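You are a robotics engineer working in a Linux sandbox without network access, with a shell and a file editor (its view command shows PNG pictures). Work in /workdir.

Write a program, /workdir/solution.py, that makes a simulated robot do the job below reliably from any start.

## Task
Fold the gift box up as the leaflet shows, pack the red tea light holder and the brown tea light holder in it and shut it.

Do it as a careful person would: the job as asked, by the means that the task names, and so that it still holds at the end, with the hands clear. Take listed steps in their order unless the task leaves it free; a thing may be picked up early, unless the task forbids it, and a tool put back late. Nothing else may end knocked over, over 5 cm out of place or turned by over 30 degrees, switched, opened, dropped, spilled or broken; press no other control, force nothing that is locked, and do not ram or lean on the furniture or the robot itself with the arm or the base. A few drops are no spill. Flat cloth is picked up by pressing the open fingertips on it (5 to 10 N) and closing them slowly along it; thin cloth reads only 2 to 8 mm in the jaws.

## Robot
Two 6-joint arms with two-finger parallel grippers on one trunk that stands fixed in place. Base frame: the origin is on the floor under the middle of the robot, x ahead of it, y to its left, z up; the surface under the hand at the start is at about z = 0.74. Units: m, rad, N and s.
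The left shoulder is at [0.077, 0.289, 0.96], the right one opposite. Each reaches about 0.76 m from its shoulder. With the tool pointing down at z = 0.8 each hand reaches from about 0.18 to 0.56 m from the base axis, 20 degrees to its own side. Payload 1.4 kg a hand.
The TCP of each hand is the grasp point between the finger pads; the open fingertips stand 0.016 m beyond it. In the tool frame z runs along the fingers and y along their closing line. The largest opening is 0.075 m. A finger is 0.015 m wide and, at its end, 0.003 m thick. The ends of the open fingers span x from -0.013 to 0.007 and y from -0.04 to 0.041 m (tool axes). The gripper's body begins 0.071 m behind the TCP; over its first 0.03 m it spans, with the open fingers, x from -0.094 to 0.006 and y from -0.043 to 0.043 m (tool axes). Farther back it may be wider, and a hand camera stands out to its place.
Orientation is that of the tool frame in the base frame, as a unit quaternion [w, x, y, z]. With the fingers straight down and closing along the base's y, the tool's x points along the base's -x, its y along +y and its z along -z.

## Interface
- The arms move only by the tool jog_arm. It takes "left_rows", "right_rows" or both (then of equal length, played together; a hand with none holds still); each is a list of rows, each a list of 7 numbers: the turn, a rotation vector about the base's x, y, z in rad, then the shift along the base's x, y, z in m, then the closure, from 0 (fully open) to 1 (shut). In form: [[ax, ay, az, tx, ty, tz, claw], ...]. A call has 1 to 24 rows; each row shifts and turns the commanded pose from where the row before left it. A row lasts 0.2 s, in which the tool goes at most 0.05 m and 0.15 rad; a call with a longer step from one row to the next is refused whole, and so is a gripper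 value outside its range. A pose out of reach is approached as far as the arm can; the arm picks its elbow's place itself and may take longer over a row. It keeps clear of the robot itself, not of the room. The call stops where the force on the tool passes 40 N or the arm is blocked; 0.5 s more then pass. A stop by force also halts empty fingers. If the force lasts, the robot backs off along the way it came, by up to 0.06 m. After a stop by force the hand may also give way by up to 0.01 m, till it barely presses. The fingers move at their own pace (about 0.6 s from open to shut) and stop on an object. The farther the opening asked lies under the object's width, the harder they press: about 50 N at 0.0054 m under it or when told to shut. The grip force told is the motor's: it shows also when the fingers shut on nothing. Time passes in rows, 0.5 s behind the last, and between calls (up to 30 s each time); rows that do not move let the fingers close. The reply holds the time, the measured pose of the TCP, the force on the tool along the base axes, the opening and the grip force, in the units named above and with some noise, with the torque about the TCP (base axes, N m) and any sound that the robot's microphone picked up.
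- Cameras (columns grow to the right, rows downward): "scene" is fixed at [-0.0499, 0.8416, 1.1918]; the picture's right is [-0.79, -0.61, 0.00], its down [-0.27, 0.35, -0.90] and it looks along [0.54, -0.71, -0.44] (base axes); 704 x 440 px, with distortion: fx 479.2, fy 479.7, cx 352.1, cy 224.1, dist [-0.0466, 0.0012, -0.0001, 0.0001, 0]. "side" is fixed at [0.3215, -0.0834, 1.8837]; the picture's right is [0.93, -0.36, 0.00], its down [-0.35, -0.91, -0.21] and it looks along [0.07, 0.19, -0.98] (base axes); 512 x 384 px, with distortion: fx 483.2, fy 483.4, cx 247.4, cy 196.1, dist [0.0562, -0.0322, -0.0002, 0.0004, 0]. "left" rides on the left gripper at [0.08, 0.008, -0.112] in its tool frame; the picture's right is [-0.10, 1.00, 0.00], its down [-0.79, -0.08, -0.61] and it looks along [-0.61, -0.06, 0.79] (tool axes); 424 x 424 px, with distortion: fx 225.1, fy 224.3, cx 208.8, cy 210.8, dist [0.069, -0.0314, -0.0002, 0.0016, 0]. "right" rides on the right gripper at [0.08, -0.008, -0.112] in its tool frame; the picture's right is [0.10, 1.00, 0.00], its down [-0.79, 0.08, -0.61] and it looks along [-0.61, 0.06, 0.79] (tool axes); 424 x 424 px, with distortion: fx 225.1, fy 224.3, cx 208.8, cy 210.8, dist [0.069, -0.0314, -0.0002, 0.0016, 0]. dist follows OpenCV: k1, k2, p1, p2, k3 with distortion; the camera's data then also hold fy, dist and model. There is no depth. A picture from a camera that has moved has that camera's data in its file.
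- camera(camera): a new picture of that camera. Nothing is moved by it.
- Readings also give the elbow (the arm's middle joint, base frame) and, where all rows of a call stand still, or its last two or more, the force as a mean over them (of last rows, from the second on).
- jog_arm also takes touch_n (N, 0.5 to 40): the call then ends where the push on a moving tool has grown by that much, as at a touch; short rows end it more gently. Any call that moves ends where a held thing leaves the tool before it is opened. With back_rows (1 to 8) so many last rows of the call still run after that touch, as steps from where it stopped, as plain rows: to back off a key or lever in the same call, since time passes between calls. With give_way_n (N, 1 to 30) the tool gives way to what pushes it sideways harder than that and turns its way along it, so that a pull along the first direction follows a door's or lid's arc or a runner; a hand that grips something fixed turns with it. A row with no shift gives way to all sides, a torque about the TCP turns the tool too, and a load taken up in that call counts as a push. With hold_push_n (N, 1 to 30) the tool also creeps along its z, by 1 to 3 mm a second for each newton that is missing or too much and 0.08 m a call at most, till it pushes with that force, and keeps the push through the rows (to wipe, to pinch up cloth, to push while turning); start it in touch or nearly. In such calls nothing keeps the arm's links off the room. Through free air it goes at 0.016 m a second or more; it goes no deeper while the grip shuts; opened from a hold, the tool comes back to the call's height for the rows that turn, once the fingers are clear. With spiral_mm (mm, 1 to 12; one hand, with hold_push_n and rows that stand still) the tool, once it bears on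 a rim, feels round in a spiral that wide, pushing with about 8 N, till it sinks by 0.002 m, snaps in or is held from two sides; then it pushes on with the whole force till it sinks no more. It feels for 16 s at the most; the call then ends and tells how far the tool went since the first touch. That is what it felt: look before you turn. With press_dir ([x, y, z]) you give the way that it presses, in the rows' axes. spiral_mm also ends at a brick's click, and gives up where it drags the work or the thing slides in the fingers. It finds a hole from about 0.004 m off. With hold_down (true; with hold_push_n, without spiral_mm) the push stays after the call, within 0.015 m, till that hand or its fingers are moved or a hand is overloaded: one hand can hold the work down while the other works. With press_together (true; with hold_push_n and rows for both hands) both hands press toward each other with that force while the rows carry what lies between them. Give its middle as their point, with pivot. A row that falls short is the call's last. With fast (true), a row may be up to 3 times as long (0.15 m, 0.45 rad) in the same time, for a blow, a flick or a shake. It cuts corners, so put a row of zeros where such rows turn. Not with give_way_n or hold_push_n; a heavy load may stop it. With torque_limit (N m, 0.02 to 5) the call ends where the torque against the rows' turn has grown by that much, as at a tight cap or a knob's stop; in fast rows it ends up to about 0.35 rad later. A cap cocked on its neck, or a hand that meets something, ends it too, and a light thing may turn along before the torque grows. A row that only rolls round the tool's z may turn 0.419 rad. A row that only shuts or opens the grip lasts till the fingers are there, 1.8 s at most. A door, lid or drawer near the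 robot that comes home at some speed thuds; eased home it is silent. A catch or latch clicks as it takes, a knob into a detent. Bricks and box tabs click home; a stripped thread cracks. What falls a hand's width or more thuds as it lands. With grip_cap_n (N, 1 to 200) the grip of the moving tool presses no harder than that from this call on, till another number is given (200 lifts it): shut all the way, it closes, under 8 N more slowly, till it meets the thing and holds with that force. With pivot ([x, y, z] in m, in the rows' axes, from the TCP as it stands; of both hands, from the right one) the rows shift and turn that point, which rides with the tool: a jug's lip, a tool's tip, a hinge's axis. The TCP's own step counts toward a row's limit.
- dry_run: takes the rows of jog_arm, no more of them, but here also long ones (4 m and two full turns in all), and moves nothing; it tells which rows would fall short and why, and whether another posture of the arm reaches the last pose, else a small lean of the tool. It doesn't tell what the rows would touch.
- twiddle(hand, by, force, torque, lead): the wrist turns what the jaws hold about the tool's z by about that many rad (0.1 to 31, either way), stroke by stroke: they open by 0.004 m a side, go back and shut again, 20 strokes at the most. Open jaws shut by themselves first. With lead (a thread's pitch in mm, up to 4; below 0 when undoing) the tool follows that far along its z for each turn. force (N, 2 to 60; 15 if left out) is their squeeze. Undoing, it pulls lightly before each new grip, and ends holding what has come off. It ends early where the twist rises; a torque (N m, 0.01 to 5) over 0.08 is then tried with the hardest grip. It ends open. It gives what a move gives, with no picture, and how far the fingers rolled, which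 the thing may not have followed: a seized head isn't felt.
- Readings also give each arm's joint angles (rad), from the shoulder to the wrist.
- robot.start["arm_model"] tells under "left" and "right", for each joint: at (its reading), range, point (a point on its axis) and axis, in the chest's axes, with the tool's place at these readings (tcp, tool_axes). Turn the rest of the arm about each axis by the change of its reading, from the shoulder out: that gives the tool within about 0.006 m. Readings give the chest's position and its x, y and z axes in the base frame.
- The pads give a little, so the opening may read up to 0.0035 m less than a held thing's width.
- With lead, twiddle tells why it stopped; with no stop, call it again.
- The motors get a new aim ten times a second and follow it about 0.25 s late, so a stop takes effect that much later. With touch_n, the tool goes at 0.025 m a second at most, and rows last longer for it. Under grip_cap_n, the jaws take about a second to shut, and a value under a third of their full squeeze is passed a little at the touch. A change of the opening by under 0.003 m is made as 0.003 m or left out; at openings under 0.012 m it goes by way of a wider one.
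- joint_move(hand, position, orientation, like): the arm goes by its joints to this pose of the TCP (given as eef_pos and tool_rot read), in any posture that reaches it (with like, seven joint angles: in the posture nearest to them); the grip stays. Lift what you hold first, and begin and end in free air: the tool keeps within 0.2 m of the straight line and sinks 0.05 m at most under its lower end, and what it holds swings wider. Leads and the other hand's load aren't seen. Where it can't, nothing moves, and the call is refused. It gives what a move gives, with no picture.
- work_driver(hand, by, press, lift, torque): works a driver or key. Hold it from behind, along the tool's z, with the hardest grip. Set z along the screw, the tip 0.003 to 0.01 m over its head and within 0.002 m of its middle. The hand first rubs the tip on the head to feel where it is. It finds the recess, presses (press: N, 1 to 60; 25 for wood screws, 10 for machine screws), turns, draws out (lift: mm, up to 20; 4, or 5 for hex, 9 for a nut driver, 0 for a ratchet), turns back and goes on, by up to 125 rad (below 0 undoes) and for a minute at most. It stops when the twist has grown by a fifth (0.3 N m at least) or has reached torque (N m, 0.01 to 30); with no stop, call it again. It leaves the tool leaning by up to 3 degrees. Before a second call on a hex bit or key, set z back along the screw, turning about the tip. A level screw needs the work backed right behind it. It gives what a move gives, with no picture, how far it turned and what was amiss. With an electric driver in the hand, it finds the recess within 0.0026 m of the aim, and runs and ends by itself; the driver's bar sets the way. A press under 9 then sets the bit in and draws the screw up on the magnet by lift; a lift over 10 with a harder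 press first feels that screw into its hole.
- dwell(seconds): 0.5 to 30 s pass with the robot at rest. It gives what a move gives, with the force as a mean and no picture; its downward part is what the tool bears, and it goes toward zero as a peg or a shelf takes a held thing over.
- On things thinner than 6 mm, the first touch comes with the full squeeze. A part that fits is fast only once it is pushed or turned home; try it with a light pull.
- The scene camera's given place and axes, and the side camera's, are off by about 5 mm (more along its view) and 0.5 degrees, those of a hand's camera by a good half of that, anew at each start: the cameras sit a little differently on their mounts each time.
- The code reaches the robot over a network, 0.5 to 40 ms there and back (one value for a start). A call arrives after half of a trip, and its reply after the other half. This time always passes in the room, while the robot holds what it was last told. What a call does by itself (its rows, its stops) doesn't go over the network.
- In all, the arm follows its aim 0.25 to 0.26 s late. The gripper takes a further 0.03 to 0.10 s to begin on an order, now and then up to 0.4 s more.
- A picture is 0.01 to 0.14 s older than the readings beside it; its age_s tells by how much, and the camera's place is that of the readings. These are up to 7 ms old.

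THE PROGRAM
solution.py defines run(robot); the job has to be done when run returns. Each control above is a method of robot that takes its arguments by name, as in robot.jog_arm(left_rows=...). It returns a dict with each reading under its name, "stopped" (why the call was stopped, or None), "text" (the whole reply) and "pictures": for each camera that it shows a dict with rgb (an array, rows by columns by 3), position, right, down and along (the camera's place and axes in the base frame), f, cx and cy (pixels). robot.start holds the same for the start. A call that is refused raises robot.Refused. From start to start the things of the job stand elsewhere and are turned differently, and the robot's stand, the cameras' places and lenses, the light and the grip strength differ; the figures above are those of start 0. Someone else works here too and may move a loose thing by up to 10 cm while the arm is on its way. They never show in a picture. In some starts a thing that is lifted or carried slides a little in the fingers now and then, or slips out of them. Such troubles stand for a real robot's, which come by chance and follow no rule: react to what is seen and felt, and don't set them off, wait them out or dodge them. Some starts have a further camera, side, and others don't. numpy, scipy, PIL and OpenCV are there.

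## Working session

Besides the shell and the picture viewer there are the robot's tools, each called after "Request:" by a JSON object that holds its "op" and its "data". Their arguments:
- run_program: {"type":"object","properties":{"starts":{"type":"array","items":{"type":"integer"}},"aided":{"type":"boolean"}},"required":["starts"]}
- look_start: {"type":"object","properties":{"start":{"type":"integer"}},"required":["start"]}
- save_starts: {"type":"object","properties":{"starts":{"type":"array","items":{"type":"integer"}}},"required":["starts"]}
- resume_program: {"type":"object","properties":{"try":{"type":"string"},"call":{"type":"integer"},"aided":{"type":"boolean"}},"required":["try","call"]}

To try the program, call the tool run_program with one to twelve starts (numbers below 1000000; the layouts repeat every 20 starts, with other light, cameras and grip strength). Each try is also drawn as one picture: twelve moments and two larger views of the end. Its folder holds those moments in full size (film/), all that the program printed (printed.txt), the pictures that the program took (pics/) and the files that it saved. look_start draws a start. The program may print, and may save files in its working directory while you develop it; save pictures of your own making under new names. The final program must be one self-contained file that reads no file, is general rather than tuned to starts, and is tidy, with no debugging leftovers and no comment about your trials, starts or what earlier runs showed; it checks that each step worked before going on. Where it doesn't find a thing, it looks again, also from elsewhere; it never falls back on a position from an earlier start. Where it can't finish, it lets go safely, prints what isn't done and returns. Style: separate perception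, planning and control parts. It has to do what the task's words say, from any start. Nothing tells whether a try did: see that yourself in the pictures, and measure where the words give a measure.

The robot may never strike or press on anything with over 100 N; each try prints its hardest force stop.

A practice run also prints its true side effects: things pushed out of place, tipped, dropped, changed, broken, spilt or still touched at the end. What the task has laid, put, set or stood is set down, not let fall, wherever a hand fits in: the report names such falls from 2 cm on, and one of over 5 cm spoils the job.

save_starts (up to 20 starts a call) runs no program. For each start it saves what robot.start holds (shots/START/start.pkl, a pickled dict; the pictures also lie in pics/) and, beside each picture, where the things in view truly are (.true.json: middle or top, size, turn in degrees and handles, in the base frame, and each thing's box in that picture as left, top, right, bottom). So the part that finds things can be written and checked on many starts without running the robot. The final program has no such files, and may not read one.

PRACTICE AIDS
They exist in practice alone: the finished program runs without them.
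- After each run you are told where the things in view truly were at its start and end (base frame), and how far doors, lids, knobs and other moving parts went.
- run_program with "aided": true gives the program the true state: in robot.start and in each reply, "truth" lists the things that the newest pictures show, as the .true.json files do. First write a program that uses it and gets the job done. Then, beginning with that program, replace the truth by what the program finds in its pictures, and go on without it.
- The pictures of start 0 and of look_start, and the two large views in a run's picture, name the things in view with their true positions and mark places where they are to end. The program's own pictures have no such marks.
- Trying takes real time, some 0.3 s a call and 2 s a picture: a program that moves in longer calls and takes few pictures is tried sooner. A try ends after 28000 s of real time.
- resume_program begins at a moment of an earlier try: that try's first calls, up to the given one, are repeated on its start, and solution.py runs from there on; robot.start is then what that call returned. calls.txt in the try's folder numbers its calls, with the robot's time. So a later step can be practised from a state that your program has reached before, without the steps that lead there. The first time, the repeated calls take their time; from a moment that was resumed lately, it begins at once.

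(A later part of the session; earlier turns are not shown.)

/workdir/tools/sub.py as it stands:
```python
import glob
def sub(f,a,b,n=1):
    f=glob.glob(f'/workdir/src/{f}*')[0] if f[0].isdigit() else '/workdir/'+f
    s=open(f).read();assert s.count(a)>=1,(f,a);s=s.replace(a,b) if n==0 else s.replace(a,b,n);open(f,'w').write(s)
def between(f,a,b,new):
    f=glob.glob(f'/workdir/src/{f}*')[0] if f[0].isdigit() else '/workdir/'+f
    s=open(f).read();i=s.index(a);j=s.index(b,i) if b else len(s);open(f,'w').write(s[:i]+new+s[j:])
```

```bash
cd /workdir; sed -n 296,345p src/70_job.py; cat src/60_control.py
```

```text
            self.take_up(plan)
            self.twist(plan.side, twist, hold * (twist.limit == goal))
            self.unpin(other(plan.side))
            self.review(name)
            if twist.limit == goal:
                goal += np.clip(((low + high) / 2 - tracker.angle(name)) / 0.7, 0, 12)

        def done():
            return self.measure(name) >= low

        self.persist(done, attempt, 6)

    def bend_over(self, side, fold):
        """Stand the front wall up and bend the inner wall over it."""
        body, tracker = self.body, self.tracker
        where = self.site("front wall"), tracker.angle("front wall"), self.bend("wall top")
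        clear, touching = fold.approach(*where)
        body.settle(side, clear.backed(30))
        body.settle(side, clear, 8)
        note("start")
        body.move(side, [touching], 5)
        note("under")
        tracker.expect_angles({"front wall": (48, 12), "wall top": (65, 15), "inner wall": (12, 6)})
        tracker.loosen(3, 1)
        for aims in fold.sweeps(*where):
            body.move(side, aims[:1] * 2, 6)
            note("swept")
            for aim in aims[1:]:
                body.servo({side: aim}, 11, 5)
                note("swept")
        body.wait(20)
        body.glide(side, [aim.raised(30), aim.raised(95)], 12)

    def roll_over(self, side, fold):
        """Hold the front wall up and fold the inner wall down behind the ears until its tabs click home."""
        body, tracker = self.body, self.tracker
        site, start = self.site("front wall"), tracker.angle("front wall")
        first = fold.raising(site, start, back_off=10)
        body.settle(side, first.backed(30))
        body.settle(side, first, 8)
        note("start")
        tracker.expect_angle("front wall", 45, 15)
        tracker.loosen(3, 1, ["wall top", "inner wall"], 8)
        for angle in [*np.linspace(start, 93, 7)[1:], 93]:
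            body.servo({side: fold.raising(site, angle)}, 10, 4)
            note("raised", angle)
        for aim in fold.folding(site):
            body.servo({side: aim}, 11, 4, grip=12)
            note("fold")
        for _ in range(6):


# ======================================================================================
# Control
# ======================================================================================

class Halted(Exception):
    """The robot stopped a move or could not follow it."""


class Body:
    """Moves the arms to aims and takes pictures, keeping the tracker in step."""

    def __init__(self, robot):
        self.robot, self.reply = robot, robot.start
        self.arms = {side: Arm(robot.start["arm_model"][side], robot.start["chest position"]) for side in SIDES}
        self.tracker = Tracker(self.arms)
        self.planner = Planner(self.tracker)
        self.command = {side: self.read_pose(side) for side in SIDES}
        self.wanted_opening = {side: OPEN for side in SIDES}
        self.mount_shifts = {side: [] for side in SIDES}
        self.table_colours = {side: [] for side in SIDES}
        self.lenses = {}
        self.holding = {}
        self.clicks = 0

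    def read_pose(self, side):
        w, x, y, z = self.reply[side + "_tool_rot"]
        return frame(Rotation.from_quat([x, y, z, w]).as_matrix(), 1000 * np.array(self.reply[side + "_eef_pos"]))

    def reading(self, side):
        """The joint angles as read, less what the links give under the present load."""
        q, aimed = self.arms[side].solve(np.array([self.read_pose(side), self.command[side]]))
        if np.isnan(q).any():
            return np.array(self.reply[side + "_joint angles"])[Arm.JOINTS]
        return q - Arm.FLEX * np.nan_to_num(aimed - q)

    def opening(self, side):
        return 1000 * self.reply[side + "_gripper_width"]

    def pose(self, side):
        return self.tracker.hand_pose(side, self.reading(side))

    def here(self, side):
        return Aim(self.pose(side), self.wanted_opening[side])

    def force(self, side, point):
        """The force that a point of the tool exerts, judged by how far the joints trail their aim."""
        arm, q = self.arms[side], self.reading(side)
        torque = Arm.STIFFNESS * (arm.solve(self.command[side]) - q) / (1 + Arm.FLEX)
        weight = 1 / np.array([0.4, 0.7, 0.5, 0.06, 0.06, 0.08])
        leverage = arm.leverage(q, place(arm.pose(q), point))
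        return np.linalg.lstsq(leverage * weight[:, None], np.nan_to_num(torque) * weight, rcond=None)[0]

    def _rows(self, paths, step):
        """Rows that take each hand through its aims, in step with the other hand.

        Also gives the commanded poses before and after the rows, and the aim that each row is heading for.
        """
        goals = {side: self.arms[side].pose(self.planner.joints(side, aims)[1]) for side, aims in paths.items()}
        if np.isnan(list(goals.values())).any():
            raise Halted("an aim is out of reach")
        rows, commands, heading_for = {side: [] for side in paths}, {side: [self.command[side]] for side in paths}, []
        for k in range(len(next(iter(paths.values())))):
            ways = {side: way_between(commands[side][-1], goals[side][k]) for side in paths}
            count = 1 + int(max(max(np.linalg.norm(way[:3]) / 0.14, np.linalg.norm(way[3:]) / step)
                                for way in ways.values()))
            heading_for += [k] * count
            for side, aims in paths.items():
                start, opening = commands[side][-1], aims[k - 1].opening if k else self.wanted_opening[side]
                for share in np.arange(1, count + 1) / count:
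                    closure = np.clip(1 - (opening + share * (aims[k].opening - opening)) / OPEN, 0, 1)
                    rows[side].append(np.r_[ways[side] / np.repeat([count, 1000 * count], 3), closure].tolist())
                    commands[side].append(blend(start, goals[side][k], share))
        return rows, commands, heading_for

    def _fall_short(self, last_rows, report):
        """Work out where the commands stand after a row, given by its two ends, was not followed to its end."""
        short = 1000 * float((re.findall(r"short by ([\d.]+) m", report) or [0])[0])
        for side, (start, end) in last_rows.items():
            self.command[side] = blend(end, start, min(short / (np.linalg.norm(end[:3, 3] - start[:3, 3]) + 0.1), 1))

    def move_together(self, paths, step=8.0, grip=None, slips=0):
        """Take hands through their aims, by at most `step` a row, with the grip limited to `grip` newtons.

        Card that folds between the jaws feels like a thing slipping out; so many `slips` are passed over.
        """
        rows, commands, heading_for = self._rows(paths, step)
        options = {} if grip is None else {"grip_cap_n": grip}
        for first in range(0, len(heading_for), 24):
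            self.reply = self.robot.jog_arm(**{side + "_rows": rows[side][first:first + 24] for side in rows}, **options)
            self.clicks += self.reply.get("heard", "").count("click")
            trouble = self.reply["stopped"] or next((v for k, v in self.reply.items() if "reach" in k), "")
            row = min(first + int((re.findall(r"row (\d+)", trouble) or [24])[0]), len(heading_for)) - 1
            for side in paths:
                self.command[side], self.wanted_opening[side] = commands[side][row + 1], OPEN * (1 - rows[side][row][6])
            if self.reply["stopped"]:
                self.command = {side: self.read_pose(side) for side in SIDES}
            elif trouble:
                self._fall_short({side: commands[side][row:row + 2] for side in paths}, trouble)
            if slips and "left the tool" in trouble:
                note("slip", row)
                for side in set(self.holding) - set(paths):
                    self.move(side, [self.holding[side]])
                return self.move_together({side: aims[heading_for[row]:] for side, aims in paths.items()},
                                          step, grip, slips - 1)
            if trouble:
                raise Halted(trouble)
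        self.holding.update({side: aims[-1] for side, aims in paths.items()})

    def move(self, side, aims, step=8.0, grip=None, slips=0):
        self.move_together({side: aims}, step, grip, slips)

    def servo(self, aims, limit, step=6.0, grip=None):
        """Go to an aim with each hand, leading it by what it now trails, up to about `limit` newtons."""
        paths = {}
        for side, aim in aims.items():
            arm, reading = self.arms[side], self.reading(side)
            most = limit * np.linalg.norm(arm.leverage(reading, place(arm.pose(reading), aim.point)), axis=1)
            lead = np.clip(arm.solve(self.command[side]) - reading, -most / Arm.STIFFNESS, most / Arm.STIFFNESS)
            pose = self.tracker.hand_pose(side, self.tracker.joints_for(side, aim.pose)[1] + lead)
            paths[side] = [Aim(pose, aim.opening, point=aim.point)]
        self.move_together(paths, step, grip, slips=5)

    def glide(self, side, aims, step=20.0):
        """Move through free air; the next move then starts from where the hand has truly come to rest."""
        try:
            self.move(side, aims, step)
        except Halted:
            self.planner.missed[side].append(aims[-1].pose)
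            raise
        self.command[side] = self.read_pose(side)
        del self.holding[side]

    def settle(self, side, aim, step=20.0):
        """Go through free air to an aim and correct what the joints' friction leaves."""
        for _ in range(3):
            self.glide(side, [aim], step)
            if np.linalg.norm(place(self.pose(side), aim.point) - place(aim.pose, aim.point)) < 2.0:
                break

    def rise(self, side, ahead=0.0, height=75.0):
        """Lift a hand until its fingertips are that high above the table, first going so far away from the trunk."""
        here = self.here(side).moved(frame(origin=X * ahead))
        lowest = carry(here.pose, fingertip(np.array([-1, 1]), self.opening(side)))[:, 2].min()
        if ahead or lowest < TABLE + height - 8:
            self.glide(side, [here.raised(4)] * (ahead > 0) + [here.raised(max(TABLE + height - lowest, 4))])

    def _route(self, side, aim):
        second, arm = other(side), self.arms[other(side)]
        joints = np.array([self.reading(second), arm.solve(self.command[second])])
        spheres = arm.spheres(np.where(np.isnan(joints), joints[0], joints), self.opening(second))
        opening = max(aim.opening, self.opening(side))
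        return self.planner.route(side, self.reading(side), aim, opening, spheres.reshape(-1, 3))

    def travel(self, side, aim, make_way=True):
        """Go through free air to an aim, if need be after sending the other arm out of the way."""
        for attempt in range(3):
            try:
                self.rise(side, 15 * attempt)
                route, room = self._route(side, aim)
                if make_way and (room < 0.6 or attempt):
                    self.park(other(side))
                    route, room = self._route(side, aim)
                if room > 0:
                    return self.glide(side, route, 45.0)
            except Halted:
                pass
        raise Halted("no free way")

    def wait(self, seconds):
        if seconds >= 0.5:
            self.reply = self.robot.dwell(seconds=float(min(seconds, 30)))

    def place_view(self, view):
        """Give a view the best pose now known for it."""
        if self.mount_shifts[view.side]:
            view.mount = frame(origin=np.median(self.mount_shifts[view.side], 0)) @ view.given_mount
        view.pose = self.tracker.camera_pose(view)

    def view(self, side):
        """A new picture from a hand's camera."""
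        picture, second = self.robot.camera(camera=side)["pictures"][side], other(side)
        view = HandView(picture, side, self.reading(side), self.read_pose(side))
        shifts, colours = self.mount_shifts[side], self.table_colours[side]
        if self.opening(side) > OPEN - 0.5 and len(shifts) < 7 and self.pose(side)[2, 3] > TABLE + 50:
            shifts += [shift for shift in [mount_shift(view)] if shift is not None]
        self.place_view(view)
        view.hide_own_hand(self.opening(side))
        if side not in self.lenses:
            self.lenses[side] = deepcopy(view)
        true = self.reading(second) + self.tracker.state[Tracker.OFFSETS[second]]
        view.hide_spheres(self.arms[second].spheres(true, self.opening(second)), SPHERE_RADII)
        if len(colours) < 5:
            colours.append(view.table_colour())
        view.classify(np.median(colours, 0))
        return view

    def view_of(self, target, sides=SIDES, **where):
        """A picture of a point of the table from above."""
        options = self.planner.rate_card_room(viewing_options(np.array(target, float), **where), spare=2)
        plan = self.planner.choose(options, sides=sides)
        if plan.side is None:
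            raise Halted("no place to look from")
        self.travel(plan.side, plan.work.aims[0])
        return self.view(plan.side)

    def park(self, side):
        way = 1 if side == "left" else -1
        aim = tip_aim(np.eye(4), (235, way * 520, 925), spin(Z, way * 55 + 90) @ attitude(1), OPEN)
        if np.linalg.norm(aim.pose[:3, 3] - self.pose(side)[:3, 3]) > 30:
            self.travel(side, aim, make_way=False)

    def let_go(self, side):
        """Ease a hand off whatever it touches, open it a little and lift it clear."""
        for attempt in range(4):
            with suppress(Halted):
                loose = Aim(self.pose(side), min(max(self.opening(side) + 12, self.wanted_opening[side]), OPEN))
                self.glide(side, [loose] * 4 + [loose.backed(12)] * (attempt == 0), 8)
                self.rise(side, 10 * attempt)
                return self.glide(side, [Aim(self.pose(side), OPEN)] * 3)
```

```bash
cd /workdir; cat dev/harness.py dev/res.py dev/whole.py tools/s tools/k tools/build.py
```

```text
"""dev wrapper: logs calls, truth, overlays; checkpoints for resume"""
import pickle,time,traceback,os,sys
from viz import *
import lib
np.set_printoptions(precision=1,suppress=True,linewidth=200)
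class Rec:
    def __init__(s,robot,n=0):
        s.robot=robot;s.start=robot.start;s.Refused=robot.Refused;s.n=n;s.truth={};s.box=None;s.extra=[];s.seen(robot.start)
    def seen(s,r):
        s.fresh=tangles(r.get('truth'));s.truth.update(s.fresh)
        for t in r.get('truth') or []:
            if t['name']=='gift box': s.box=(round(t['centre'][0]*1000),round(t['centre'][1]*1000),round(t['centre'][2]*1000)-741,t['yaw'],t['tilt'])
        std={'stopped','text','clock','truth','pictures','chest position','chest axes','taken','arm_model'}
        s.extra+=[(s.n,k,v) for k,v in r.items() if k not in std and not k.startswith(('left_','right_')) and 'joints allow' not in k and 'head pan' not in k]
    def __getattr__(s,name):
        f=getattr(s.robot,name)
        def g(**k):
            s.n+=1;r=f(**k);s.seen(r);return r
        return g
class H:
    job=None;rec=None;out=None;last='left';looks=[];verbose=False;cheat=False
def p(*a): print(*a,file=H.out,flush=True)
def fmt(a): return f'{a:.1f}' if isinstance(a,(float,np.floating)) else str(a.round(1)) if isinstance(a,np.ndarray) else str(a)
def status():
    b=H.job.body;s=H.last;T=b.tracker;pt=getattr(H,'pt',fingertip(0,0.))
    M=inverse(T.box)@b.pose(s);F=T.box[:3,:3].T@b.force(s,pt);ex=H.rec.extra;H.rec.extra=[]
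    return f"{s[0]} {fmt(place(M,pt))} F{F.round().astype(int)} f{np.linalg.norm(b.reply[s+'_wrist_force']):.0f} w{b.opening(s):.0f} g{b.reply[s+'_grasp_force']:.0f} | "+' '.join(f'{SH[k]}{v:.0f}'+'?'*(k not in H.rec.fresh) for k,v in H.rec.truth.items() if abs(v)>1.5 and (H.watch is None or SH[k] in H.watch))+(f' {ex}'[:150] if ex and 'stops so far' not in str(ex) and 'stopped' not in str(ex) else '')
H.watch=None
def note(*w): p(H.rec.n,*map(fmt,w),'|',status())
lib.note=note
_move=Body.move_together
def move(self,paths,*a,**k):
    H.last=list(paths)[-1];H.pt=paths[H.last][-1].point;H.pts={**getattr(H,'pts',{}),**{s:v[-1].point for s,v in paths.items()}}
    self.__dict__.setdefault('clicks',0)
    try:_move(self,paths,*a,**k)
    except Halted as e: note('HALT',e);raise
    if H.verbose: note('.')
Body.move_together=move
_obs=Tracker.observe
def observe(self,view,search=0.):
    side,reading=view.side,view.reading
    before=(self.state.copy(),self.covariance.copy(),dict(self.correction));h0=inverse(self.box)@self.hand_pose(side,reading);vague=list(self.unsure)
    if H.cheat:
        for n,v in H.rec.fresh.items(): self.expect_angle(n,v,.5)
        if H.rec.box and np.hypot(*(self.state[:2]-H.rec.box[:2]))>28: search=max(search,50)
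    ok=_obs(self,view,search);h1=inverse(self.box)@self.hand_pose(side,reading);H.last=side
    cv2.imwrite(f'look{H.rec.n:03d}.jpg',overlay(view,self.panel_poses()))
    tr=H.rec.truth
    H.looks.append((H.rec.n,side,view.data,np.packbits(view.usable),reading,view.mount,before,dict(tr),H.rec.box,search,np.median(H.job.body.table_colours[side],0),set(H.rec.fresh)))
    e=np.r_[self.state[:2],np.degrees(self.state[2])]-np.array(H.rec.box or (0,)*5)[[0,1,3]]
    p(H.rec.n,'  look',side[0],f'q{self.quality:.2f}/{overlap(view,self.panel_poses()):.2f} j{(h1[:3,3]-h0[:3,3]).round().astype(int)}',' '.join(f'{SH[n]}={self.angle(n):.0f}{"~"*(n in self.unsure)}({tr.get(n,np.nan):.0f}{"?"*(n not in H.rec.fresh)})' for n in BLANK.names[1:] if n in vague or n in self.unsure or (n in H.rec.fresh and abs(self.angle(n)-tr[n])>4)),'err',e.round().astype(int))
    return ok
Tracker.observe=observe
def mark(tag):
    b=H.job.body;r=b.robot;b.robot=None;rep=b.reply;b.reply={k:v for k,v in rep.items() if k!='pictures'}
    b.tracker.recent=[];pickle.dump((H.job,H.rec.n,H.rec.truth),open(f'ck{H.rec.n}.pkl','wb'));b.robot=r;b.reply=rep
    p(H.rec.n,'=== MARK',tag,'t',round(rep['clock']),' '.join(f'{SH[k]}{v:.0f}' for k,v in H.rec.truth.items() if abs(v)>1.5),H.rec.box)
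def begin(robot,ck=None):
    H.out=open('out.txt','w');H.rec=Rec(robot)
    if ck:
        H.job,H.rec.n,tr=pickle.load(open('/workdir/runs/'+ck,'rb'));H.job.body.robot=H.rec;H.job.body.__dict__.setdefault('holding',{});H.job.body.tracker.__dict__.setdefault('unsure',{});H.job.body.tracker.recent=[];H.job.__dict__.setdefault('guesses',[{}]);H.job.__dict__.setdefault('rolled',False);H.job.planner.__dict__.setdefault('missed',{'left':[],'right':[]});H.rec.truth={**tr,**H.rec.truth}
    else: H.job=Job(H.rec)
    return H.job
def guarded(f):
    def run(robot):
        t=time.time()
        try: f(robot)
        except BaseException: p(traceback.format_exc()[-1500:])
        p('wall',round(time.time()-t),'clock',H.job.body.reply['clock'],'n',H.rec.n)
        pickle.dump(H.looks,open('looks.pkl','wb'))
    return run
def snap(cam='scene'): 
    r=H.rec.camera(camera=cam);cv2.imwrite(f'snap{H.rec.n:03d}.jpg',r['pictures'][cam]['rgb'][...,::-1])
def both(*w):
    b=H.job.body;T=b.tracker;x,y,_,yaw,tilt=H.rec.box;B=frame(spin(Z,yaw),(x,y,741.5));o=[]
    for s in SIDES:
        pt=H.pts.get(s,fingertip(0,0.));o.append(f"{s[0]}{place(inverse(B)@b.pose(s),pt).round().astype(int)} F{(B[:3,:3].T@b.force(s,pt)).round().astype(int)} w{b.opening(s):.0f}")
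    p(H.rec.n,*map(fmt,w),*o,' '.join(f'{SH[k]}{v:.0f}'+'?'*(k not in H.rec.fresh) for k,v in H.rec.truth.items() if SH[k] in 'B D LW RW P'.split()),H.rec.box)
lib.both=both
TAGS='survey S1 S2 T E1 E2 E3 E4 R W1 W2 P B H1 H2 D'.split()+['x']*9
def drive(robot,ck=None,first=None,last=None):
    j=ck if isinstance(ck,Job) else begin(robot,ck);on=first is None
    try:
        for tag,(_,step) in zip(TAGS,j.steps()):
            on=on or tag==first
            if not on: continue
            step();mark(tag)
            if tag==last: break
    except (Unfinished,Halted) as e: p('UNFINISHED',e);mark('fail')
    snap()
    return j
import sys,glob;sys.path.insert(0,'/workdir/dev')
from harness import *
def resume(robot,first,last,runs='069_*'):
    """picks the checkpoint whose clock matches"""
    t=robot.start['clock']
    for f in glob.glob(f'/workdir/runs/{runs}/out.txt'):
        for l in open(f):
            w=l.split()
            if '=== MARK' in l and abs(float(w[5])-t)<1.01:
                ck=f.split('/')[3]+f'/ck{w[0]}.pkl'
                j=pickle.load(open('/workdir/runs/'+ck,'rb'))[0]
                if np.allclose(j.body.reply['left_eef_pos'],robot.start['left_eef_pos'],atol=.003): return drive(robot,ck,first,last) if first else begin(robot,ck)
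    raise ValueError('no checkpoint')
import sys;sys.path.insert(0,'/workdir/dev')
from harness import *
@guarded
def run(robot):
    H.cheat=False
    drive(robot)
#!/bin/bash
# s RUN.. : marks and hitches only
for R in "$@"; do echo "## $R"; grep -E "MARK|HITCH|UNFIN|Error|wall [0-9]" /workdir/runs/$R/out.txt | sed -E 's/=== MARK ([A-Za-z0-9]+) t ([0-9]+).*/\1/; s/ \|.*//; s/; the commanded.*//; s/\(the readings.*//; s/stopped in //' | cut -c1-${W:-90} | tr '\n' ';'; echo; done
#!/bin/bash
# k [RUN] [from] [to] : shorter log of the last run, without the finished walls
R=${1:-$(ls /workdir/runs | tail -1)}; [ "$R" = - ] && R=$(ls /workdir/runs | tail -1)
W=400 /workdir/tools/l $R $2 $3 | sed -E 's/ [LR][BF]?(8[0-9]|9[0-2])\??\b//g; s/\? / /g; s/\?//g; s/; the commanded pose is now the measured one//; s/\(the readings are from after the stop\)//; s/stopped in //; s/ F\[0 0 0\]//; s/length=[0-9.]*, //;' | cut -c1-${W:-150}
"""build.py [final]: concatenates src/*.py -> dev/lib.py ; with 'final' also -> solution.py without the dev notes"""
import glob,sys,ast
s=''.join(open(f).read() for f in sorted(glob.glob('/workdir/src/*.py')))
open('/workdir/dev/lib.py','w').write(s)
if len(sys.argv)>1 and sys.argv[1]=='final':
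    drop=set()
    for n in ast.walk(ast.parse(s)):
        if isinstance(n,ast.Expr) and isinstance(n.value,ast.Call) and getattr(n.value.func,'id','') in('note','both'):
            drop|=set(range(n.lineno-1,n.end_lineno))
    f=''.join(l for i,l in enumerate(s.splitlines(True)) if i not in drop).replace('except Halted as hitch:','except Halted:')
    ast.parse(f);open('/workdir/solution.py','w').write(f);print(len(f.splitlines()),'lines')
```

```bash
cd /workdir; grep -c "limit at 40" runs/0[67][0-9]_*/out.txt runs/08*/out.txt | grep -v ":0"; for r in runs/07[0-9]_start33 runs/080_start33; do echo $r; grep -E "^(49[0-9]) " $r/out.txt | cut -c1-150 | head -4; done; grep -E "^(489|490|491|492|493)" runs/082_start33/calls.txt | cut -c1-300; cat runs/082_start33/printed.txt | tail -5 | cut -c1-300
```

```text
runs/065_start22/out.txt:1
runs/082_start33/out.txt:2
runs/070_start33
490 start | r [   0.4 -193.7    1.5] F[0 0 0] f1 w31 g0 | R87 RF83 T5 I11 L86 LF83
491 under | r [  -2.  -171.4    2.4] F[0 0 0] f2 w31 g0 | R87 RF83 T5 I11 L86 LF83
492 swept | r [  -2.1 -163.6   21.3] F[ 0 -1  2] f3 w32 g0 | R87 RF83 F7 T10 I16 L86 LF83
493 swept | r [  -1.6 -152.5   42.5] F[1 0 3] f5 w32 g1 | R87 RF83 F16 T14 I20 L86 LF83
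runs/072_start33
runs/073_start33
runs/074_start33
runs/075_start33
runs/080_start33
492 start | r [   0.8 -193.1    2.2] F[0 0 0] f3 w31 g0 | R87 RF83 RB84 T5 I11 L86 LF83 LB83
493 under | r [  -1.9 -176.4    1.7] F[ 0  2 -2] f9 w31 g0 | R87 RF83 RB84 T5 I11 L86 LF83 LB83
494 swept | r [  -4.1 -164.    18.9] F[0 1 1] f3 w31 g0 | R87 RF83 F5 RB84 T10 I16 L86 LF83 LB83
495 swept | r [  -3.3 -153.9   39.8] F[1 1 3] f3 w32 g1 | R87 RF83 F15 RB84 T13 I20 L86 LF83 LB83
489 1215.1 s jog_arm
490 1215.8 s jog_arm
491 1217.2 s jog_arm
492 1218.9 s jog_arm
493 1220.2 s jog_arm
```

```bash
cd /workdir; PYTHONPATH=tools python3 -c "
from sub import *
sub('50','''        begin = [(92, b, 19) for b in np.linspace(bend + 10, 68, 6)[1:]] * backed
''','''        begin = [(92, b, 19) for b in np.linspace(bend + 10, 68, 6)[1:] if backed]
''')"; python3 tools/build.py; cat solution.py; sed -n 470,740p src/50_planning.py
```

```text
import sys;sys.path.insert(0,'/workdir/dev')
from res import *
@guarded
def run(robot):
    resume(robot,'R','R')

def relocation(planner, works, helps, to_beat):
    """A motion of the box that gives a step more room, with the plan for sliding it there; else None."""
    tracker, box = planner.tracker, planner.tracker.box
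    goals = np.array(list(product(range(240, 461, 18), range(-100, 301, 33), range(-45, 46, 15))), float)
    motions = frame(spin(Z, goals[:, 2]), np.c_[goals[:, :2], np.full(len(goals), box[2, 3])]) @ inverse(box)
    edges = place(tracker.panel_poses()[BLANK.edge_panel], BLANK.edge_point)[::5]
    least = np.minimum(planner.room.clearance(edges) - 3, 4)
    for share in (1, 0.75, 0.5, 0.25):
        moved = carry(part_way(box, motions, share), edges)
        motions = motions[(planner.room.clearance(moved) > (least if share < 1 else 4)).all(1)]
    motions = motions[place(motions, box[:3, 3])[:, 0] > planner.room.front + 55]
    pinches = pinch_options(planner)
    if not (len(motions) and pinches and works):
        return None
    slides = np.array([np.minimum(planner.merits(side, pinches, motions), planner.merits(side, pinches)) for side in SIDES])
    effort = np.linalg.norm(carry(motions, edges) - edges, axis=-1).max(1) / 2000
    effort += np.maximum(0.5 - slides.max((0, 2)), 0)
    passing = np.array([planner.room.clearance(carry(part_way(box, motions, share), edges)) for share in (0.5, 0.75, 1)])
    effort += np.maximum(np.minimum(planner.room.clearance(edges), 15) - passing, 0).max((0, 2)) / 30
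    motions, slides, effort = motions[effort < 1], slides[:, effort < 1], effort[effort < 1]
    hopes = np.array([planner.merits(side, works, motions).max(1) for side in SIDES])
    if helps:
        some = helps[::1 + len(helps) // 60]
        hopes = np.minimum(hopes, [planner.merits(other(side), some, motions).max(1) + 0.1 for side in SIDES])
    hopes, best = hopes.max(0) - effort, None
    for i in np.argsort(-hopes)[:40]:
        if hopes[i] <= to_beat:
            break
        merit = planner.choose(works, helps, motions[i], to_beat=to_beat + effort[i]).merit - effort[i]
        if merit > to_beat + 0.01:
            side, k = np.unravel_index(slides[:, i].argmax(), slides[:, i].shape)
            to_beat, best = merit, (motions[i], Plan(merit, SIDES[side], pinches[k]))
    return best


def posed(tracker, **angles):
    """The panels' poses with some angles changed."""
    state = tracker.state.copy()
    for name, degrees in angles.items():
        state[3 + BLANK.index[name.replace("_", " ")]] = np.radians(degrees)
    return tracker.panel_poses(state)


@dataclass
class Swing:
    """The jaws lift the lid by its flap until a gap stays under it; one finger then pushes it upright."""

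    flip: int
    pitch: float
    along: float
    roll: float

    LIFT = 52.0

    def lifting(self, tracker, elevation, opening):
        give = min(elevation / 2.2, 14)
        site = BLANK.crease_frame(posed(tracker, back_wall=elevation - give, lid=give), "flap")
        flap = tracker.angle("flap") - give / 4
        x, z = polar(16, flap)
        return tip_aim(site, (x, self.along, z), attitude(self.flip, flap - 90, self.pitch), opening)

    def pushing(self, site, start):
        """Aims from behind the lid's edge, under it and up; the site is the back wall's crease."""
        under = max(start - 8, 2.5)
        tips = [polar(240, under), polar(190, under + 1)] + [polar(174, a) for a in np.linspace(start + 10, 104, 8)]
        return [tip_aim(site, (x, self.along, z), attitude(self.flip, self.roll, self.pitch), OPEN, self.flip,
                        (-push, 0, 0)) for (x, z), push in zip(tips, np.linspace(0, 2, len(tips)))]


def swing_options(planner):
    tracker, options = planner.tracker, []
    site = BLANK.crease_frame(tracker.panel_poses(), "back wall")
    for choice in product((1, -1), (0, -12, 12, -24, 24), (0, -30, 30), (-42, -34)):
        swing = Swing(*choice)
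        first = swing.lifting(tracker, 0, 26)
        aims = [first.backed(45), first, swing.lifting(tracker, swing.LIFT, 0), *swing.pushing(site, 14)[::3]]
        options.append(Option(swing, aims, abs(swing.pitch) / 100 + abs(swing.along) / 400 + (swing.roll + 42) / 60))
    return planner.rate_card_room(options, ["flap", "lid"])


LID_HINGE = np.array([0.0, 47.9])
LID_LENGTH = 152.5


@dataclass
class Straddle:
    """One finger swings the lid down while the other comes to back the box from behind.

    Points are in the frame of the back wall's crease; `gape` is the angle by which the lid is open.
    """

    flip: int
    pitch: float
    along: float
    roll: float

    LEVER = 58.0

    def aim(self, site, tip, opening=OPEN, force=(0, 0)):
        return tip_aim(site, (tip[0], self.along, tip[1]), attitude(self.flip, self.roll, self.pitch), opening,
                       -self.flip, (force[0], 0, force[1]))

    def on_lid(self, site, gape, press=0.0, backing=None):
        tip = LID_HINGE + polar(self.LEVER, 180 - gape) + polar(HALF_CARD + 1, 90 - gape)
        opening = OPEN if backing is None else (HALF_CARD - tip[0]) / np.cos(np.radians(self.roll))
        return self.aim(site, tip, opening, polar(press, 270 - gape) - (backing or 0, 0))

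    def behind(self, site, tracker):
        hinge = polar(LID_HINGE[1], tracker.angle("back wall"))
        slope = np.tan(np.radians(tracker.angle("back wall") + tracker.angle("lid")))
        return self.aim(site, (max(hinge[0] + (112 - hinge[1]) / slope + 16, 70), 112))


def straddle_options(planner):
    site, options = BLANK.crease_frame(planner.tracker.panel_poses(), "back wall"), []
    for flip, pitch, along, roll in product((1, -1), (0, -12, 12, -24, 24), (0, -30, 30), (-32,)):
        straddle = Straddle(flip, pitch, along, roll)
        aims = [straddle.behind(site, planner.tracker), straddle.on_lid(site, 90, 2), straddle.on_lid(site, 25, 3, 4),
                straddle.on_lid(site, 0, 5)]
        options.append(Option(straddle, aims, abs(pitch) / 100 + abs(along) / 400))
    return options


@dataclass
class Tuck:
    """Shut fingers stop the box from the front, then push the flap in over the front wall.

    Points are in the frame of the back wall's crease.
    """

    flip: int
    pitch: float
    along: float
    roll: float

    def aim(self, site, tip, push=0.0):
        return tip_aim(site, (tip[0], self.along, tip[1]), attitude(self.flip, self.roll, self.pitch), 0.0,
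                       force=(push, 0, 0))

    def stop(self, site, push=0.0, back_off=0.0):
        return self.aim(site, (-167.5 - back_off, 36), push)

    def on_flap(self, site, gape, angle, push=0.0, back_off=0.0):
        way = 180 - gape + angle
        tip = LID_HINGE + polar(LID_LENGTH, 180 - gape) + polar(28, way) + polar(4 + back_off, way - 90)
        return self.aim(site, tip, push)

    def on_lid(self, site, height, press=0.0):
        aim = self.aim(site, (22 - LID_LENGTH, LID_HINGE[1] + HALF_CARD + height))
        return replace(aim, force=-press * Z)


def tuck_options(planner):
    site, options = BLANK.crease_frame(planner.tracker.panel_poses(), "back wall"), []
    for flip, pitch, along, roll in product((1, -1), (0, -12, 12, -24, 24), (0, -25, 25), (40,)):
        tuck = Tuck(flip, pitch, along, roll)
        aims = [tuck.stop(site, 0, 15).raised(60), tuck.stop(site, 3), tuck.on_flap(site, 25, 60, 0, 22),
                tuck.on_flap(site, 18, 112, 5), tuck.on_lid(site, 0, 8)]
        options.append(Option(tuck, aims, abs(pitch) / 100 + abs(along) / 400))
    return options


@dataclass
class Grasp:
    """The jaws lie across a holder whose underside is at `foot`, the fingertips level with that."""

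    foot: np.ndarray
    yaw: float
    pitch: float

    PADS = np.array([-2.0, 0.0, 8.0])
    PITCHES = (0, -14, 14, -27, 27, -38, 38)
    HOVER = 80.0
    LOOSE = 67.0

    def aim(self, opening, press=0.0):
        rotation = spin(Z, self.yaw) @ attitude(1, 0, self.pitch)
        origin = self.foot + 10 * Z - rotate(rotation, self.PADS)
        return Aim(frame(rotation, origin), opening, -press * Z, self.PADS)


def grasp_options(planner, spots, pitch, opening, yaws=24):
    """Ways for the hand to stand at one of some spots, each given with its cost, holding a holder there."""
    options = []
    for (foot, cost), yaw in product(spots, np.arange(yaws) * 360 / yaws):
        grasp = Grasp(foot, yaw, pitch)
        aim = grasp.aim(opening, 3)
        options.append(Option(grasp, [aim.raised(grasp.HOVER), aim], cost + abs(pitch) / 150))
    return planner.rate_card_room(options, spare=0.2)


def carry_plan(planner, foot, spots):
    """The best way for one hand to take a holder to one of some spots; the setting down is the plan's help."""
    best = Plan()
    for pitch in Grasp.PITCHES:
        if best.merit >= 1 - abs(pitch) / 150:
            break
        picks, sets = grasp_options(planner, [(foot, 0)], pitch, OPEN), None
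        for side in SIDES:
            pick = planner.choose(picks, sides=[side])
            if pick.merit > best.merit:
                sets = grasp_options(planner, spots, pitch, Grasp.LOOSE) if sets is None else sets
                put = planner.choose(sets, sides=[side])
                if min(pick.merit, put.merit) > best.merit:
                    best = Plan(min(pick.merit, put.merit), side, pick.work, put.work)
    return best


def box_spots(tracker, packed):
    """Places for a holder on the box's floor, clear of the walls and of those already packed."""
    spots = [(place(tracker.box, (way * x, y, HALF_CARD)), abs(x - 38) / 100 + abs(y - 5) / 200)
             for way, x, y in product((-1, 1), (38, 44, 30), (5, 22, -10))]
    return [spot for spot in spots if all(np.linalg.norm(spot[0] - holder.foot) > 68 for holder in packed)]


def distances_from_box(tracker, points, motion=np.eye(4)):
    """How far points of the table lie from the ground that the box covers, now and after a motion."""
    edges = place(tracker.panel_poses()[BLANK.edge_panel], BLANK.edge_point)
    hull = cv2.convexHull(np.float32(np.r_[edges, carry(motion, edges)][:, :2]))
    return -np.array([cv2.pointPolygonTest(hull, tuple(point[:2]), True) for point in points])


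def table_spots(planner, motion=np.eye(4)):
    """Free places for a holder on the table, each with its distance from the box, the nearest first."""
    feet = np.array(list(product(np.arange(planner.room.front + 45, 540, 25), range(-420, 200, 25), [TABLE])))
    apart = distances_from_box(planner.tracker, feet, motion)
    free = (apart > 50) & (planner.room.clearance(feet) > 48)
    return sorted(zip(feet[free], apart[free]), key=lambda spot: spot[1])


def viewing_options(target, distances=(450, 410, 370), leans=(0, 12, 24)):
    """Ways for a hand to stand above a point so that its camera has it in the clear."""
    options, sight = [], rotate(spin(-Y, 14), Z)
    for (rotation, _), distance in product(leaning(leans, 12, 6), distances):
        eye = target - rotate(rotation, sight) * distance
        aim = Aim(frame(rotation, eye - rotate(rotation, CAMERA)), OPEN)
        cost = abs(distances[0] - distance) / 300 + (1 + rotation[0, 0]) / 3 + 1 + rotate(rotation, sight)[2]
        options.append(Option(None, [aim], cost))
    return options


def inspection_plan(planner, names, lenses, hands, tried):
    """The view that tells most about the named panels, near to where the hands are and unlike those tried."""
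    tracker, poses, best = planner.tracker, planner.tracker.panel_poses(), Plan()
    chosen = np.isin(BLANK.edge_panel, [BLANK.index[name] for name in names])
    target = (2 * place(poses[BLANK.edge_panel], BLANK.edge_point)[chosen].mean(0) + poses[0, :3, 3]) / 3
    options = [option for option in viewing_options(target, (270, 330), (0, 18, 32))
               if option.aims[0].pose[2, 3] > TABLE + 105]
    options = planner.rate_card_room(options, spare=2)
    places = np.array([option.aims[0].pose for option in options])
    eyes = place(places, CAMERA)
    alike = sum(np.maximum(1 - np.linalg.norm(eyes - eye, axis=1) / 160, 0) for eye in tried)
    for side in SIDES:
        effort = np.linalg.norm(carry(places - hands[side], [(0, 0, 0), (200, 0, 0)]), axis=-1).sum(1) / 1500
        merits = planner.merits(side, options) + [option.cost * 0.8 for option in options] - effort - 3 * alike
        for k in np.argsort(-merits)[:60:3]:
            if merits[k] - 0.4 > best.merit:
                view = lenses[side]
                view.reading = tracker.joints_for(side, places[k])[1]
                merit = merits[k] - 0.7 * tracker.doubt_after(view, names)
                best = max(best, Plan(merit, side, options[k]), key=lambda plan: plan.merit)
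    return best
```

Request:
{"op": "resume_program", "data": {"try": "069_start33", "call": 478, "aided": true}}

```text
start 33: the program ran to its end; ended at 1406 s after 104 calls; force stops 0; side effects: none; picture: runs/083_start33/film.png
truly, at the start (base frame, m): gift box middle [0.236, 0.131, 0.741], turned 2.0 degrees; tea light holder middle [0.283, -0.149, 0.749], turned -130.0 degrees; gift box inside top [0.236, 0.132, 0.743], turned 2.0 degrees; tea light holder middle [0.451, -0.105, 0.749], turned -72.0 degrees; gift box right side middle [0.346, 0.135, 0.741], turned to 0.0 degrees (shut 90.0, open 0.0); mill foot middle [0.405, -0.458, 0.827], turned -90.0 degrees; gift box right front ear middle [0.35, 0.027, 0.741], turned to -0.0 degrees (shut 90.0, open 0.0); pepper mill leaflet middle [0.533, -0.458, 0.887], turned -90.0 degrees; mill barrel middle [0.39, -0.663, 0.775], turned -90.0 degrees; gift box front wall middle [0.24, 0.025, 0.741], turned to -0.0 degrees (shut 90.0, open 0.0); gift box leaflet middle [0.532, 0.202, 0.887], turned -90.0 degrees; gift box right back ear middle [0.342, 0.24, 0.741], turned to 0.0 degrees (shut 90.0, open 0.0); gift box wall top middle [0.241, -0.002, 0.741], turned to -0.0 degrees (shut 90.0, open 0.0); gift box back wall middle [0.232, 0.236, 0.741], turned to -0.0 degrees (shut 90.0, open 0.0); gift box inner wall middle [0.242, -0.029, 0.741], turned to 0.0 degrees (shut 90.0, open 0.0); mill knob middle [0.355, -0.338, 0.75], turned -90.0 degrees
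truly, at the end (base frame, m): gift box middle [0.307, 0.165, 0.741], turned 0.0 degrees; tea light holder middle [0.227, -0.174, 0.749], turned -132.0 degrees; gift box inside top [0.307, 0.166, 0.743], turned 0.0 degrees; tea light holder middle [0.283, -0.426, 0.749], turned -87.0 degrees; gift box left back ear middle [0.246, 0.246, 0.766], turned to 83.0 degrees (shut 90.0, open 0.0); gift box wall top middle [0.308, 0.086, 0.79], turned to 89.9 degrees (shut 90.0, open 0.0); gift box right back ear middle [0.366, 0.247, 0.766], turned to 83.3 degrees (shut 90.0, open 0.0); gift box left side middle [0.22, 0.164, 0.766], turned to 89.2 degrees (shut 90.0, open 0.0); gift box right side middle [0.394, 0.165, 0.766], turned to 89.2 degrees (shut 90.0, open 0.0); gift box back wall middle [0.306, 0.271, 0.742], turned to 0.1 degrees (shut 90.0, open 0.0); gift box inner wall middle [0.308, 0.09, 0.766], turned to 89.3 degrees (shut 90.0, open 0.0); mill foot middle [0.405, -0.458, 0.827], turned -90.0 degrees; gift box front wall middle [0.308, 0.083, 0.766], turned to 89.4 degrees (shut 90.0, open 0.0); gift box left front ear middle [0.25, 0.086, 0.766], turned to 89.6 degrees (shut 90.0, open 0.0); mill collar middle [0.255, -0.338, 0.748], turned -90.0 degrees; gift box right front ear middle [0.365, 0.087, 0.766], turned to 89.6 degrees (shut 90.0, open 0.0)
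truly, parts that move: gift box right side turns from 90 (shut) to 0 (open) degrees: 0 at the start, 0 to 91 on the way, 89.2 at the end; gift box right front ear turns from 90 (shut) to 0 (open) degrees: -0 at the start, -0 to 111.2 on the way, 89.6 at the end; gift box front wall turns from 90 (shut) to 0 (open) degrees: -0 at the start, -0 to 92.1 on the way, 89.4 at the end; gift box right back ear turns from 90 (shut) to 0 (open) degrees: 0 at the start, 0 to 83.5 on the way, 83.3 at the end; gift box wall top turns from 90 (shut) to 0 (open) degrees: -0 at the start, -0 to 98.1 on the way, 89.9 at the end; gift box back wall turns from 90 (shut) to 0 (open) degrees: -0 at the start, -0 to 0.3 on the way, 0.1 at the end; gift box inner wall turns from 90 (shut) to 0 (open) degrees: 0 at the start, 0 to 110.2 on the way, 89.3 at the end; gift box left back ear turns from 90 (shut) to 0 (open) degrees: 83.2 at the start, 83 to 83.2 on the way, 83 at the end
```

```bash
cd /workdir; cat > tools/f <<'E'
#!/bin/bash
# f [RUN] : compact log showing only the front wall's angles
R=${1:-$(ls /workdir/runs | tail -1)}
sed -E 's/ (R|L|RB|LB|RW|LW|B|D|P)[0-9-]+\??\b\??//g; s/\?//g; s/ F\[0 0 0\]//; s/; the commanded.*one//' /workdir/runs/$R/out.txt | sed -E 's/\| [lr] \[[^]]*\]//' | cut -c1-${W:-100}
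E
chmod +x tools/f; tools/f | awk '!/swept|raised|fold /|| NR%3==0'
```

```text
478 plan right 0.5 RollOver(flip=-1, pitch=12, along=0, roll=-42) [-0.  54.8  4. ]  f2 w75 g0 | RF83
480   look l q0.84/0.97 j[-1  2  1] T=14(5) err [-11   3   1]
487   look r q0.75/0.97 j[2 1 0] T=14(5) I=0(11) err [-12   3   1]
490 start  f2 w31 g0 | RF83 T5 I11 LF83
491 under  F[ 0 -1  0] f3 w31 g0 | RF83 T5 I11 LF83
492 swept  F[ 1 -1  2] f2 w32 g1 | RF83 F6 T9 I15 LF83
495 swept  F[2 1 2] f5 w32 g0 | RF83 F41 T14 I21 LF83
498 swept  F[0 1 1] f10 w46 g0 | RF88 F81 T12 I17 LF88
501 swept  F[-1  4 -2] f7 w46 g0 | RF92 F91 T17 I20 LF92
504 swept  F[-1  7 -7] f11 w45 g0 | RF111 F92 T58 I23 LF108
507 swept  F[ 1  1 -1] f8 w45 g0 | RF88 F79 T33 I15 LF88
510 swept  F[ 1  2 -7] f13 w45 g0 | RF95 F91 T46 I15 LF95
513 swept  F[  1   4 -18] f19 w36 g0 | RF100 F91 T62 I17 LF99
516 swept  F[  3   9 -24] f27 w30 g2 | RF100 F91 T66 I20 LF99
523   look r q0.78/0.92 j[-2 -3 -1] F=47~(50) T=20~(54) I=12~(21) err [-11   3   1]
525   look r q0.82/0.93 j[ 1  2 -1] F=65~(50) T=50~(54) I=6~(21) LB=84~(83) RB=87~(83) err [-11   3 
528   look l q0.81/0.98 j[ 1 -2 -3] F=53~(50) T=63~(54) I=9(21) LB=82~(83) RB=86~(83) err [-11   3  
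530   look l q0.92/0.98 j[-1  0  2] F=51(50) T=67(54) I=10(21) LB=82(83) RB=86~(83) err [-11   3   1
530 plan right 0.5 RollOver(flip=-1, pitch=12, along=0, roll=-42) [-0.  54.8  4. ]  f2 w75 g0 | RF85
532   look l q0.91/0.97 j[1 2 1] T=66(54) I=9(21) RB=80(83) err [-12   3   1]
538   look r q0.87/0.97 j[ 1 -1  1] T=66(54) I=9(21) err [-12   3   1]
543 start  f5 w75 g0 | RF85 F50 T54 I21 LF84
544 raised 58.6  F[0 1 0] f3 w75 g0 | RF85 F51 T54 I21 LF84
547 raised 79.2  F[0 2 0] f4 w66 g1 | RF87 F72 T54 I21 LF87
550 raised 93  F[ 0  7 -2] f9 w60 g9 | RF88 F78 T54 I23 LF88
553 fold  F[ 0  5 -5] f9 w52 g11 | RF89 F83 T74 I34 LF89
556 fold  F[ 0  2 -5] f16 w43 g10 | RF89 F87 T88 I44 LF89
559 squeezed  F[ 0  2 -1] f3 w9 g35 | RF90 F90 T70 I110 LF90
560 rocked  F[  0   3 -13] f15 w9 g56 | RF90 F90 T73 I107 LF90
561 eased 0  F[ 0  3 -2] f6 w16 g1 | RF90 F90 T74 I105 LF90
562 squeezed  F[ 0  3 -3] f5 w8 g56 | RF90 F90 T74 I106 LF90
563 rocked  F[  0   2 -10] f15 w9 g56 | RF90 F90 T76 I104 LF90
564 eased 0  F[0 2 0] f4 w16 g2 | RF90 F90 T75 I104 LF90
565 squeezed  F[ 0  3 -2] f6 w8 g56 | RF90 F90 T76 I105 LF90
566 rocked  F[  0   3 -14] f16 w9 g56 | RF90 F90 T78 I102 LF90
567 eased 0  F[ 0  3 -3] f7 w16 g1 | RF90 F90 T75 I104 LF90
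568 squeezed  F[ 0  3 -3] f6 w9 g53 | RF90 F90 T76 I104 LF90
569 rocked  F[ -1   3 -15] f15 w9 g56 | RF90 F90 T79 I101 LF90 [(569, 'heard', 'click, click')]
570 eased 2  F[-1  3 -2] f5 w16 g1 | RF90 F90 T77 I102 LF90
575 pressed  F[ 0 -1  1] f6 w0 g40 | RF90 F89 T90 I89 LF90
581   look l q0.89/0.99 j[-2 -5 -1]  err [-10   4   1]
581   look l q0.68/0.95 j[-2 -4 -1] F=57~(89) T=54(90) I=72~(89) LF=84(90) RF=85(90) err [-11   4   
581 === MARK R t 1405 RF90 F89 T90 I89 LF90 (307, 165, 0, 0.0, 0)
wall 108 clock 1405.0 n 582
```

Request:
{"op": "resume_program", "data": {"try": "069_start30", "call": 376, "aided": true}}

```text
start 30: the program ran to its end; ended at 1664 s after 365 calls; force stops 1, the hardest at 40 N; side effects: none; picture: runs/084_start30/film.png
truly, at the start (base frame, m): gift box middle [0.28, 0.261, 0.741], turned 2.0 degrees; tea light holder middle [0.249, -0.044, 0.749], turned -63.0 degrees; gift box inside top [0.28, 0.263, 0.743], turned 2.0 degrees; tea light holder middle [0.464, -0.034, 0.749], turned 18.0 degrees; pepper mill leaflet middle [0.533, -0.408, 0.887], turned -90.0 degrees; mill foot middle [0.405, -0.408, 0.827], turned -90.0 degrees; mill knob middle [0.355, -0.288, 0.75], turned -90.0 degrees; mill collar middle [0.255, -0.288, 0.748], turned -90.0 degrees; gift box back wall middle [0.277, 0.367, 0.741], turned to -0.0 degrees (shut 90.0, open 0.0); gift box right back ear middle [0.388, 0.369, 0.741], turned to 0.0 degrees (shut 90.0, open 0.0); gift box lid middle [0.275, 0.467, 0.741], turned to 0.0 degrees (shut 90.0, open 0.0); mill barrel middle [0.39, -0.613, 0.775], turned -90.0 degrees; mill head middle [0.335, -0.193, 0.759], turned -90.0 degrees; gift box right lid wing middle [0.375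, 0.473, 0.741], turned to 0.0 degrees (shut 90.0, open 0.0); gift box leaflet middle [0.533, 0.252, 0.887], turned -90.0 degrees; gift box left back ear middle [0.167, 0.363, 0.741], turned to 0.0 degrees (shut 90.0, open 0.0)
truly, at the end (base frame, m): gift box middle [0.317, 0.11, 0.741], turned 14.0 degrees; tea light holder middle [0.261, -0.395, 0.749], turned -93.0 degrees; gift box inside top [0.317, 0.111, 0.743], turned 14.0 degrees; tea light holder middle [0.334, -0.345, 0.749], turned -177.0 degrees; gift box right back ear middle [0.366, 0.207, 0.774], turned to 82.5 degrees (shut 90.0, open 0.0); gift box left back ear middle [0.219, 0.169, 0.777], turned to 82.5 degrees (shut 90.0, open 0.0); mill barrel middle [0.39, -0.613, 0.775], turned -90.0 degrees; gift box right side middle [0.41, 0.133, 0.764], turned to 67.6 degrees (shut 90.0, open 0.0); gift box right front ear middle [0.403, 0.053, 0.775], turned to 94.9 degrees (shut 90.0, open 0.0); gift box back wall middle [0.291, 0.212, 0.742], turned to 0.0 degrees (shut 90.0, open 0.0); gift box left side middle [0.219, 0.085, 0.761], turned to 51.9 degrees (shut 90.0, open 0.0); gift box left front ear middle [0.26, 0.017, 0.778], turned to 93.8 degrees (shut 90.0, open 0.0); mill foot middle [0.405, -0.408, 0.827], turned -90.0 degrees; gift box leaflet middle [0.533, 0.252, 0.887], turned -90.0 degrees; gift box wall top middle [0.348, -0.009, 0.773], turned to -1.7 degrees (shut 90.0, open 0.0); gift box front wall middle [0.342, 0.012, 0.756], turned to 37.2 degrees (shut 90.0, open 0.0)
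truly, parts that move: gift box back wall turns from 90 (shut) to 0 (open) degrees: -0 at the start, -0 to 0.5 on the way, 0 at the end; gift box right back ear turns from 90 (shut) to 0 (open) degrees: 0 at the start, 0 to 83.6 on the way, 82.5 at the end; gift box lid turns from 90 (shut) to 0 (open) degrees: 0 at the start, -0.4 to 0 on the way, -0 at the end; gift box right lid wing turns from 90 (shut) to 0 (open) degrees: 0 at the start, 0 to 0.2 on the way, 0.1 at the end; gift box left back ear turns from 90 (shut) to 0 (open) degrees: 0 at the start, 0 to 83.4 on the way, 82.5 at the end; gift box right front ear turns from 90 (shut) to 0 (open) degrees: 83.2 at the start, 83.1 to 153.5 on the way, 94.9 at the end; gift box right side turns from 90 (shut) to 0 (open) degrees: 85.4 at the start, 28.8 to 89.8 on the way, 67.6 at the end; gift box left front ear turns from 90 (shut) to 0 (open) degrees: 82.9 at the start, 82.9 to 153.3 on the way, 93.8 at the end
```

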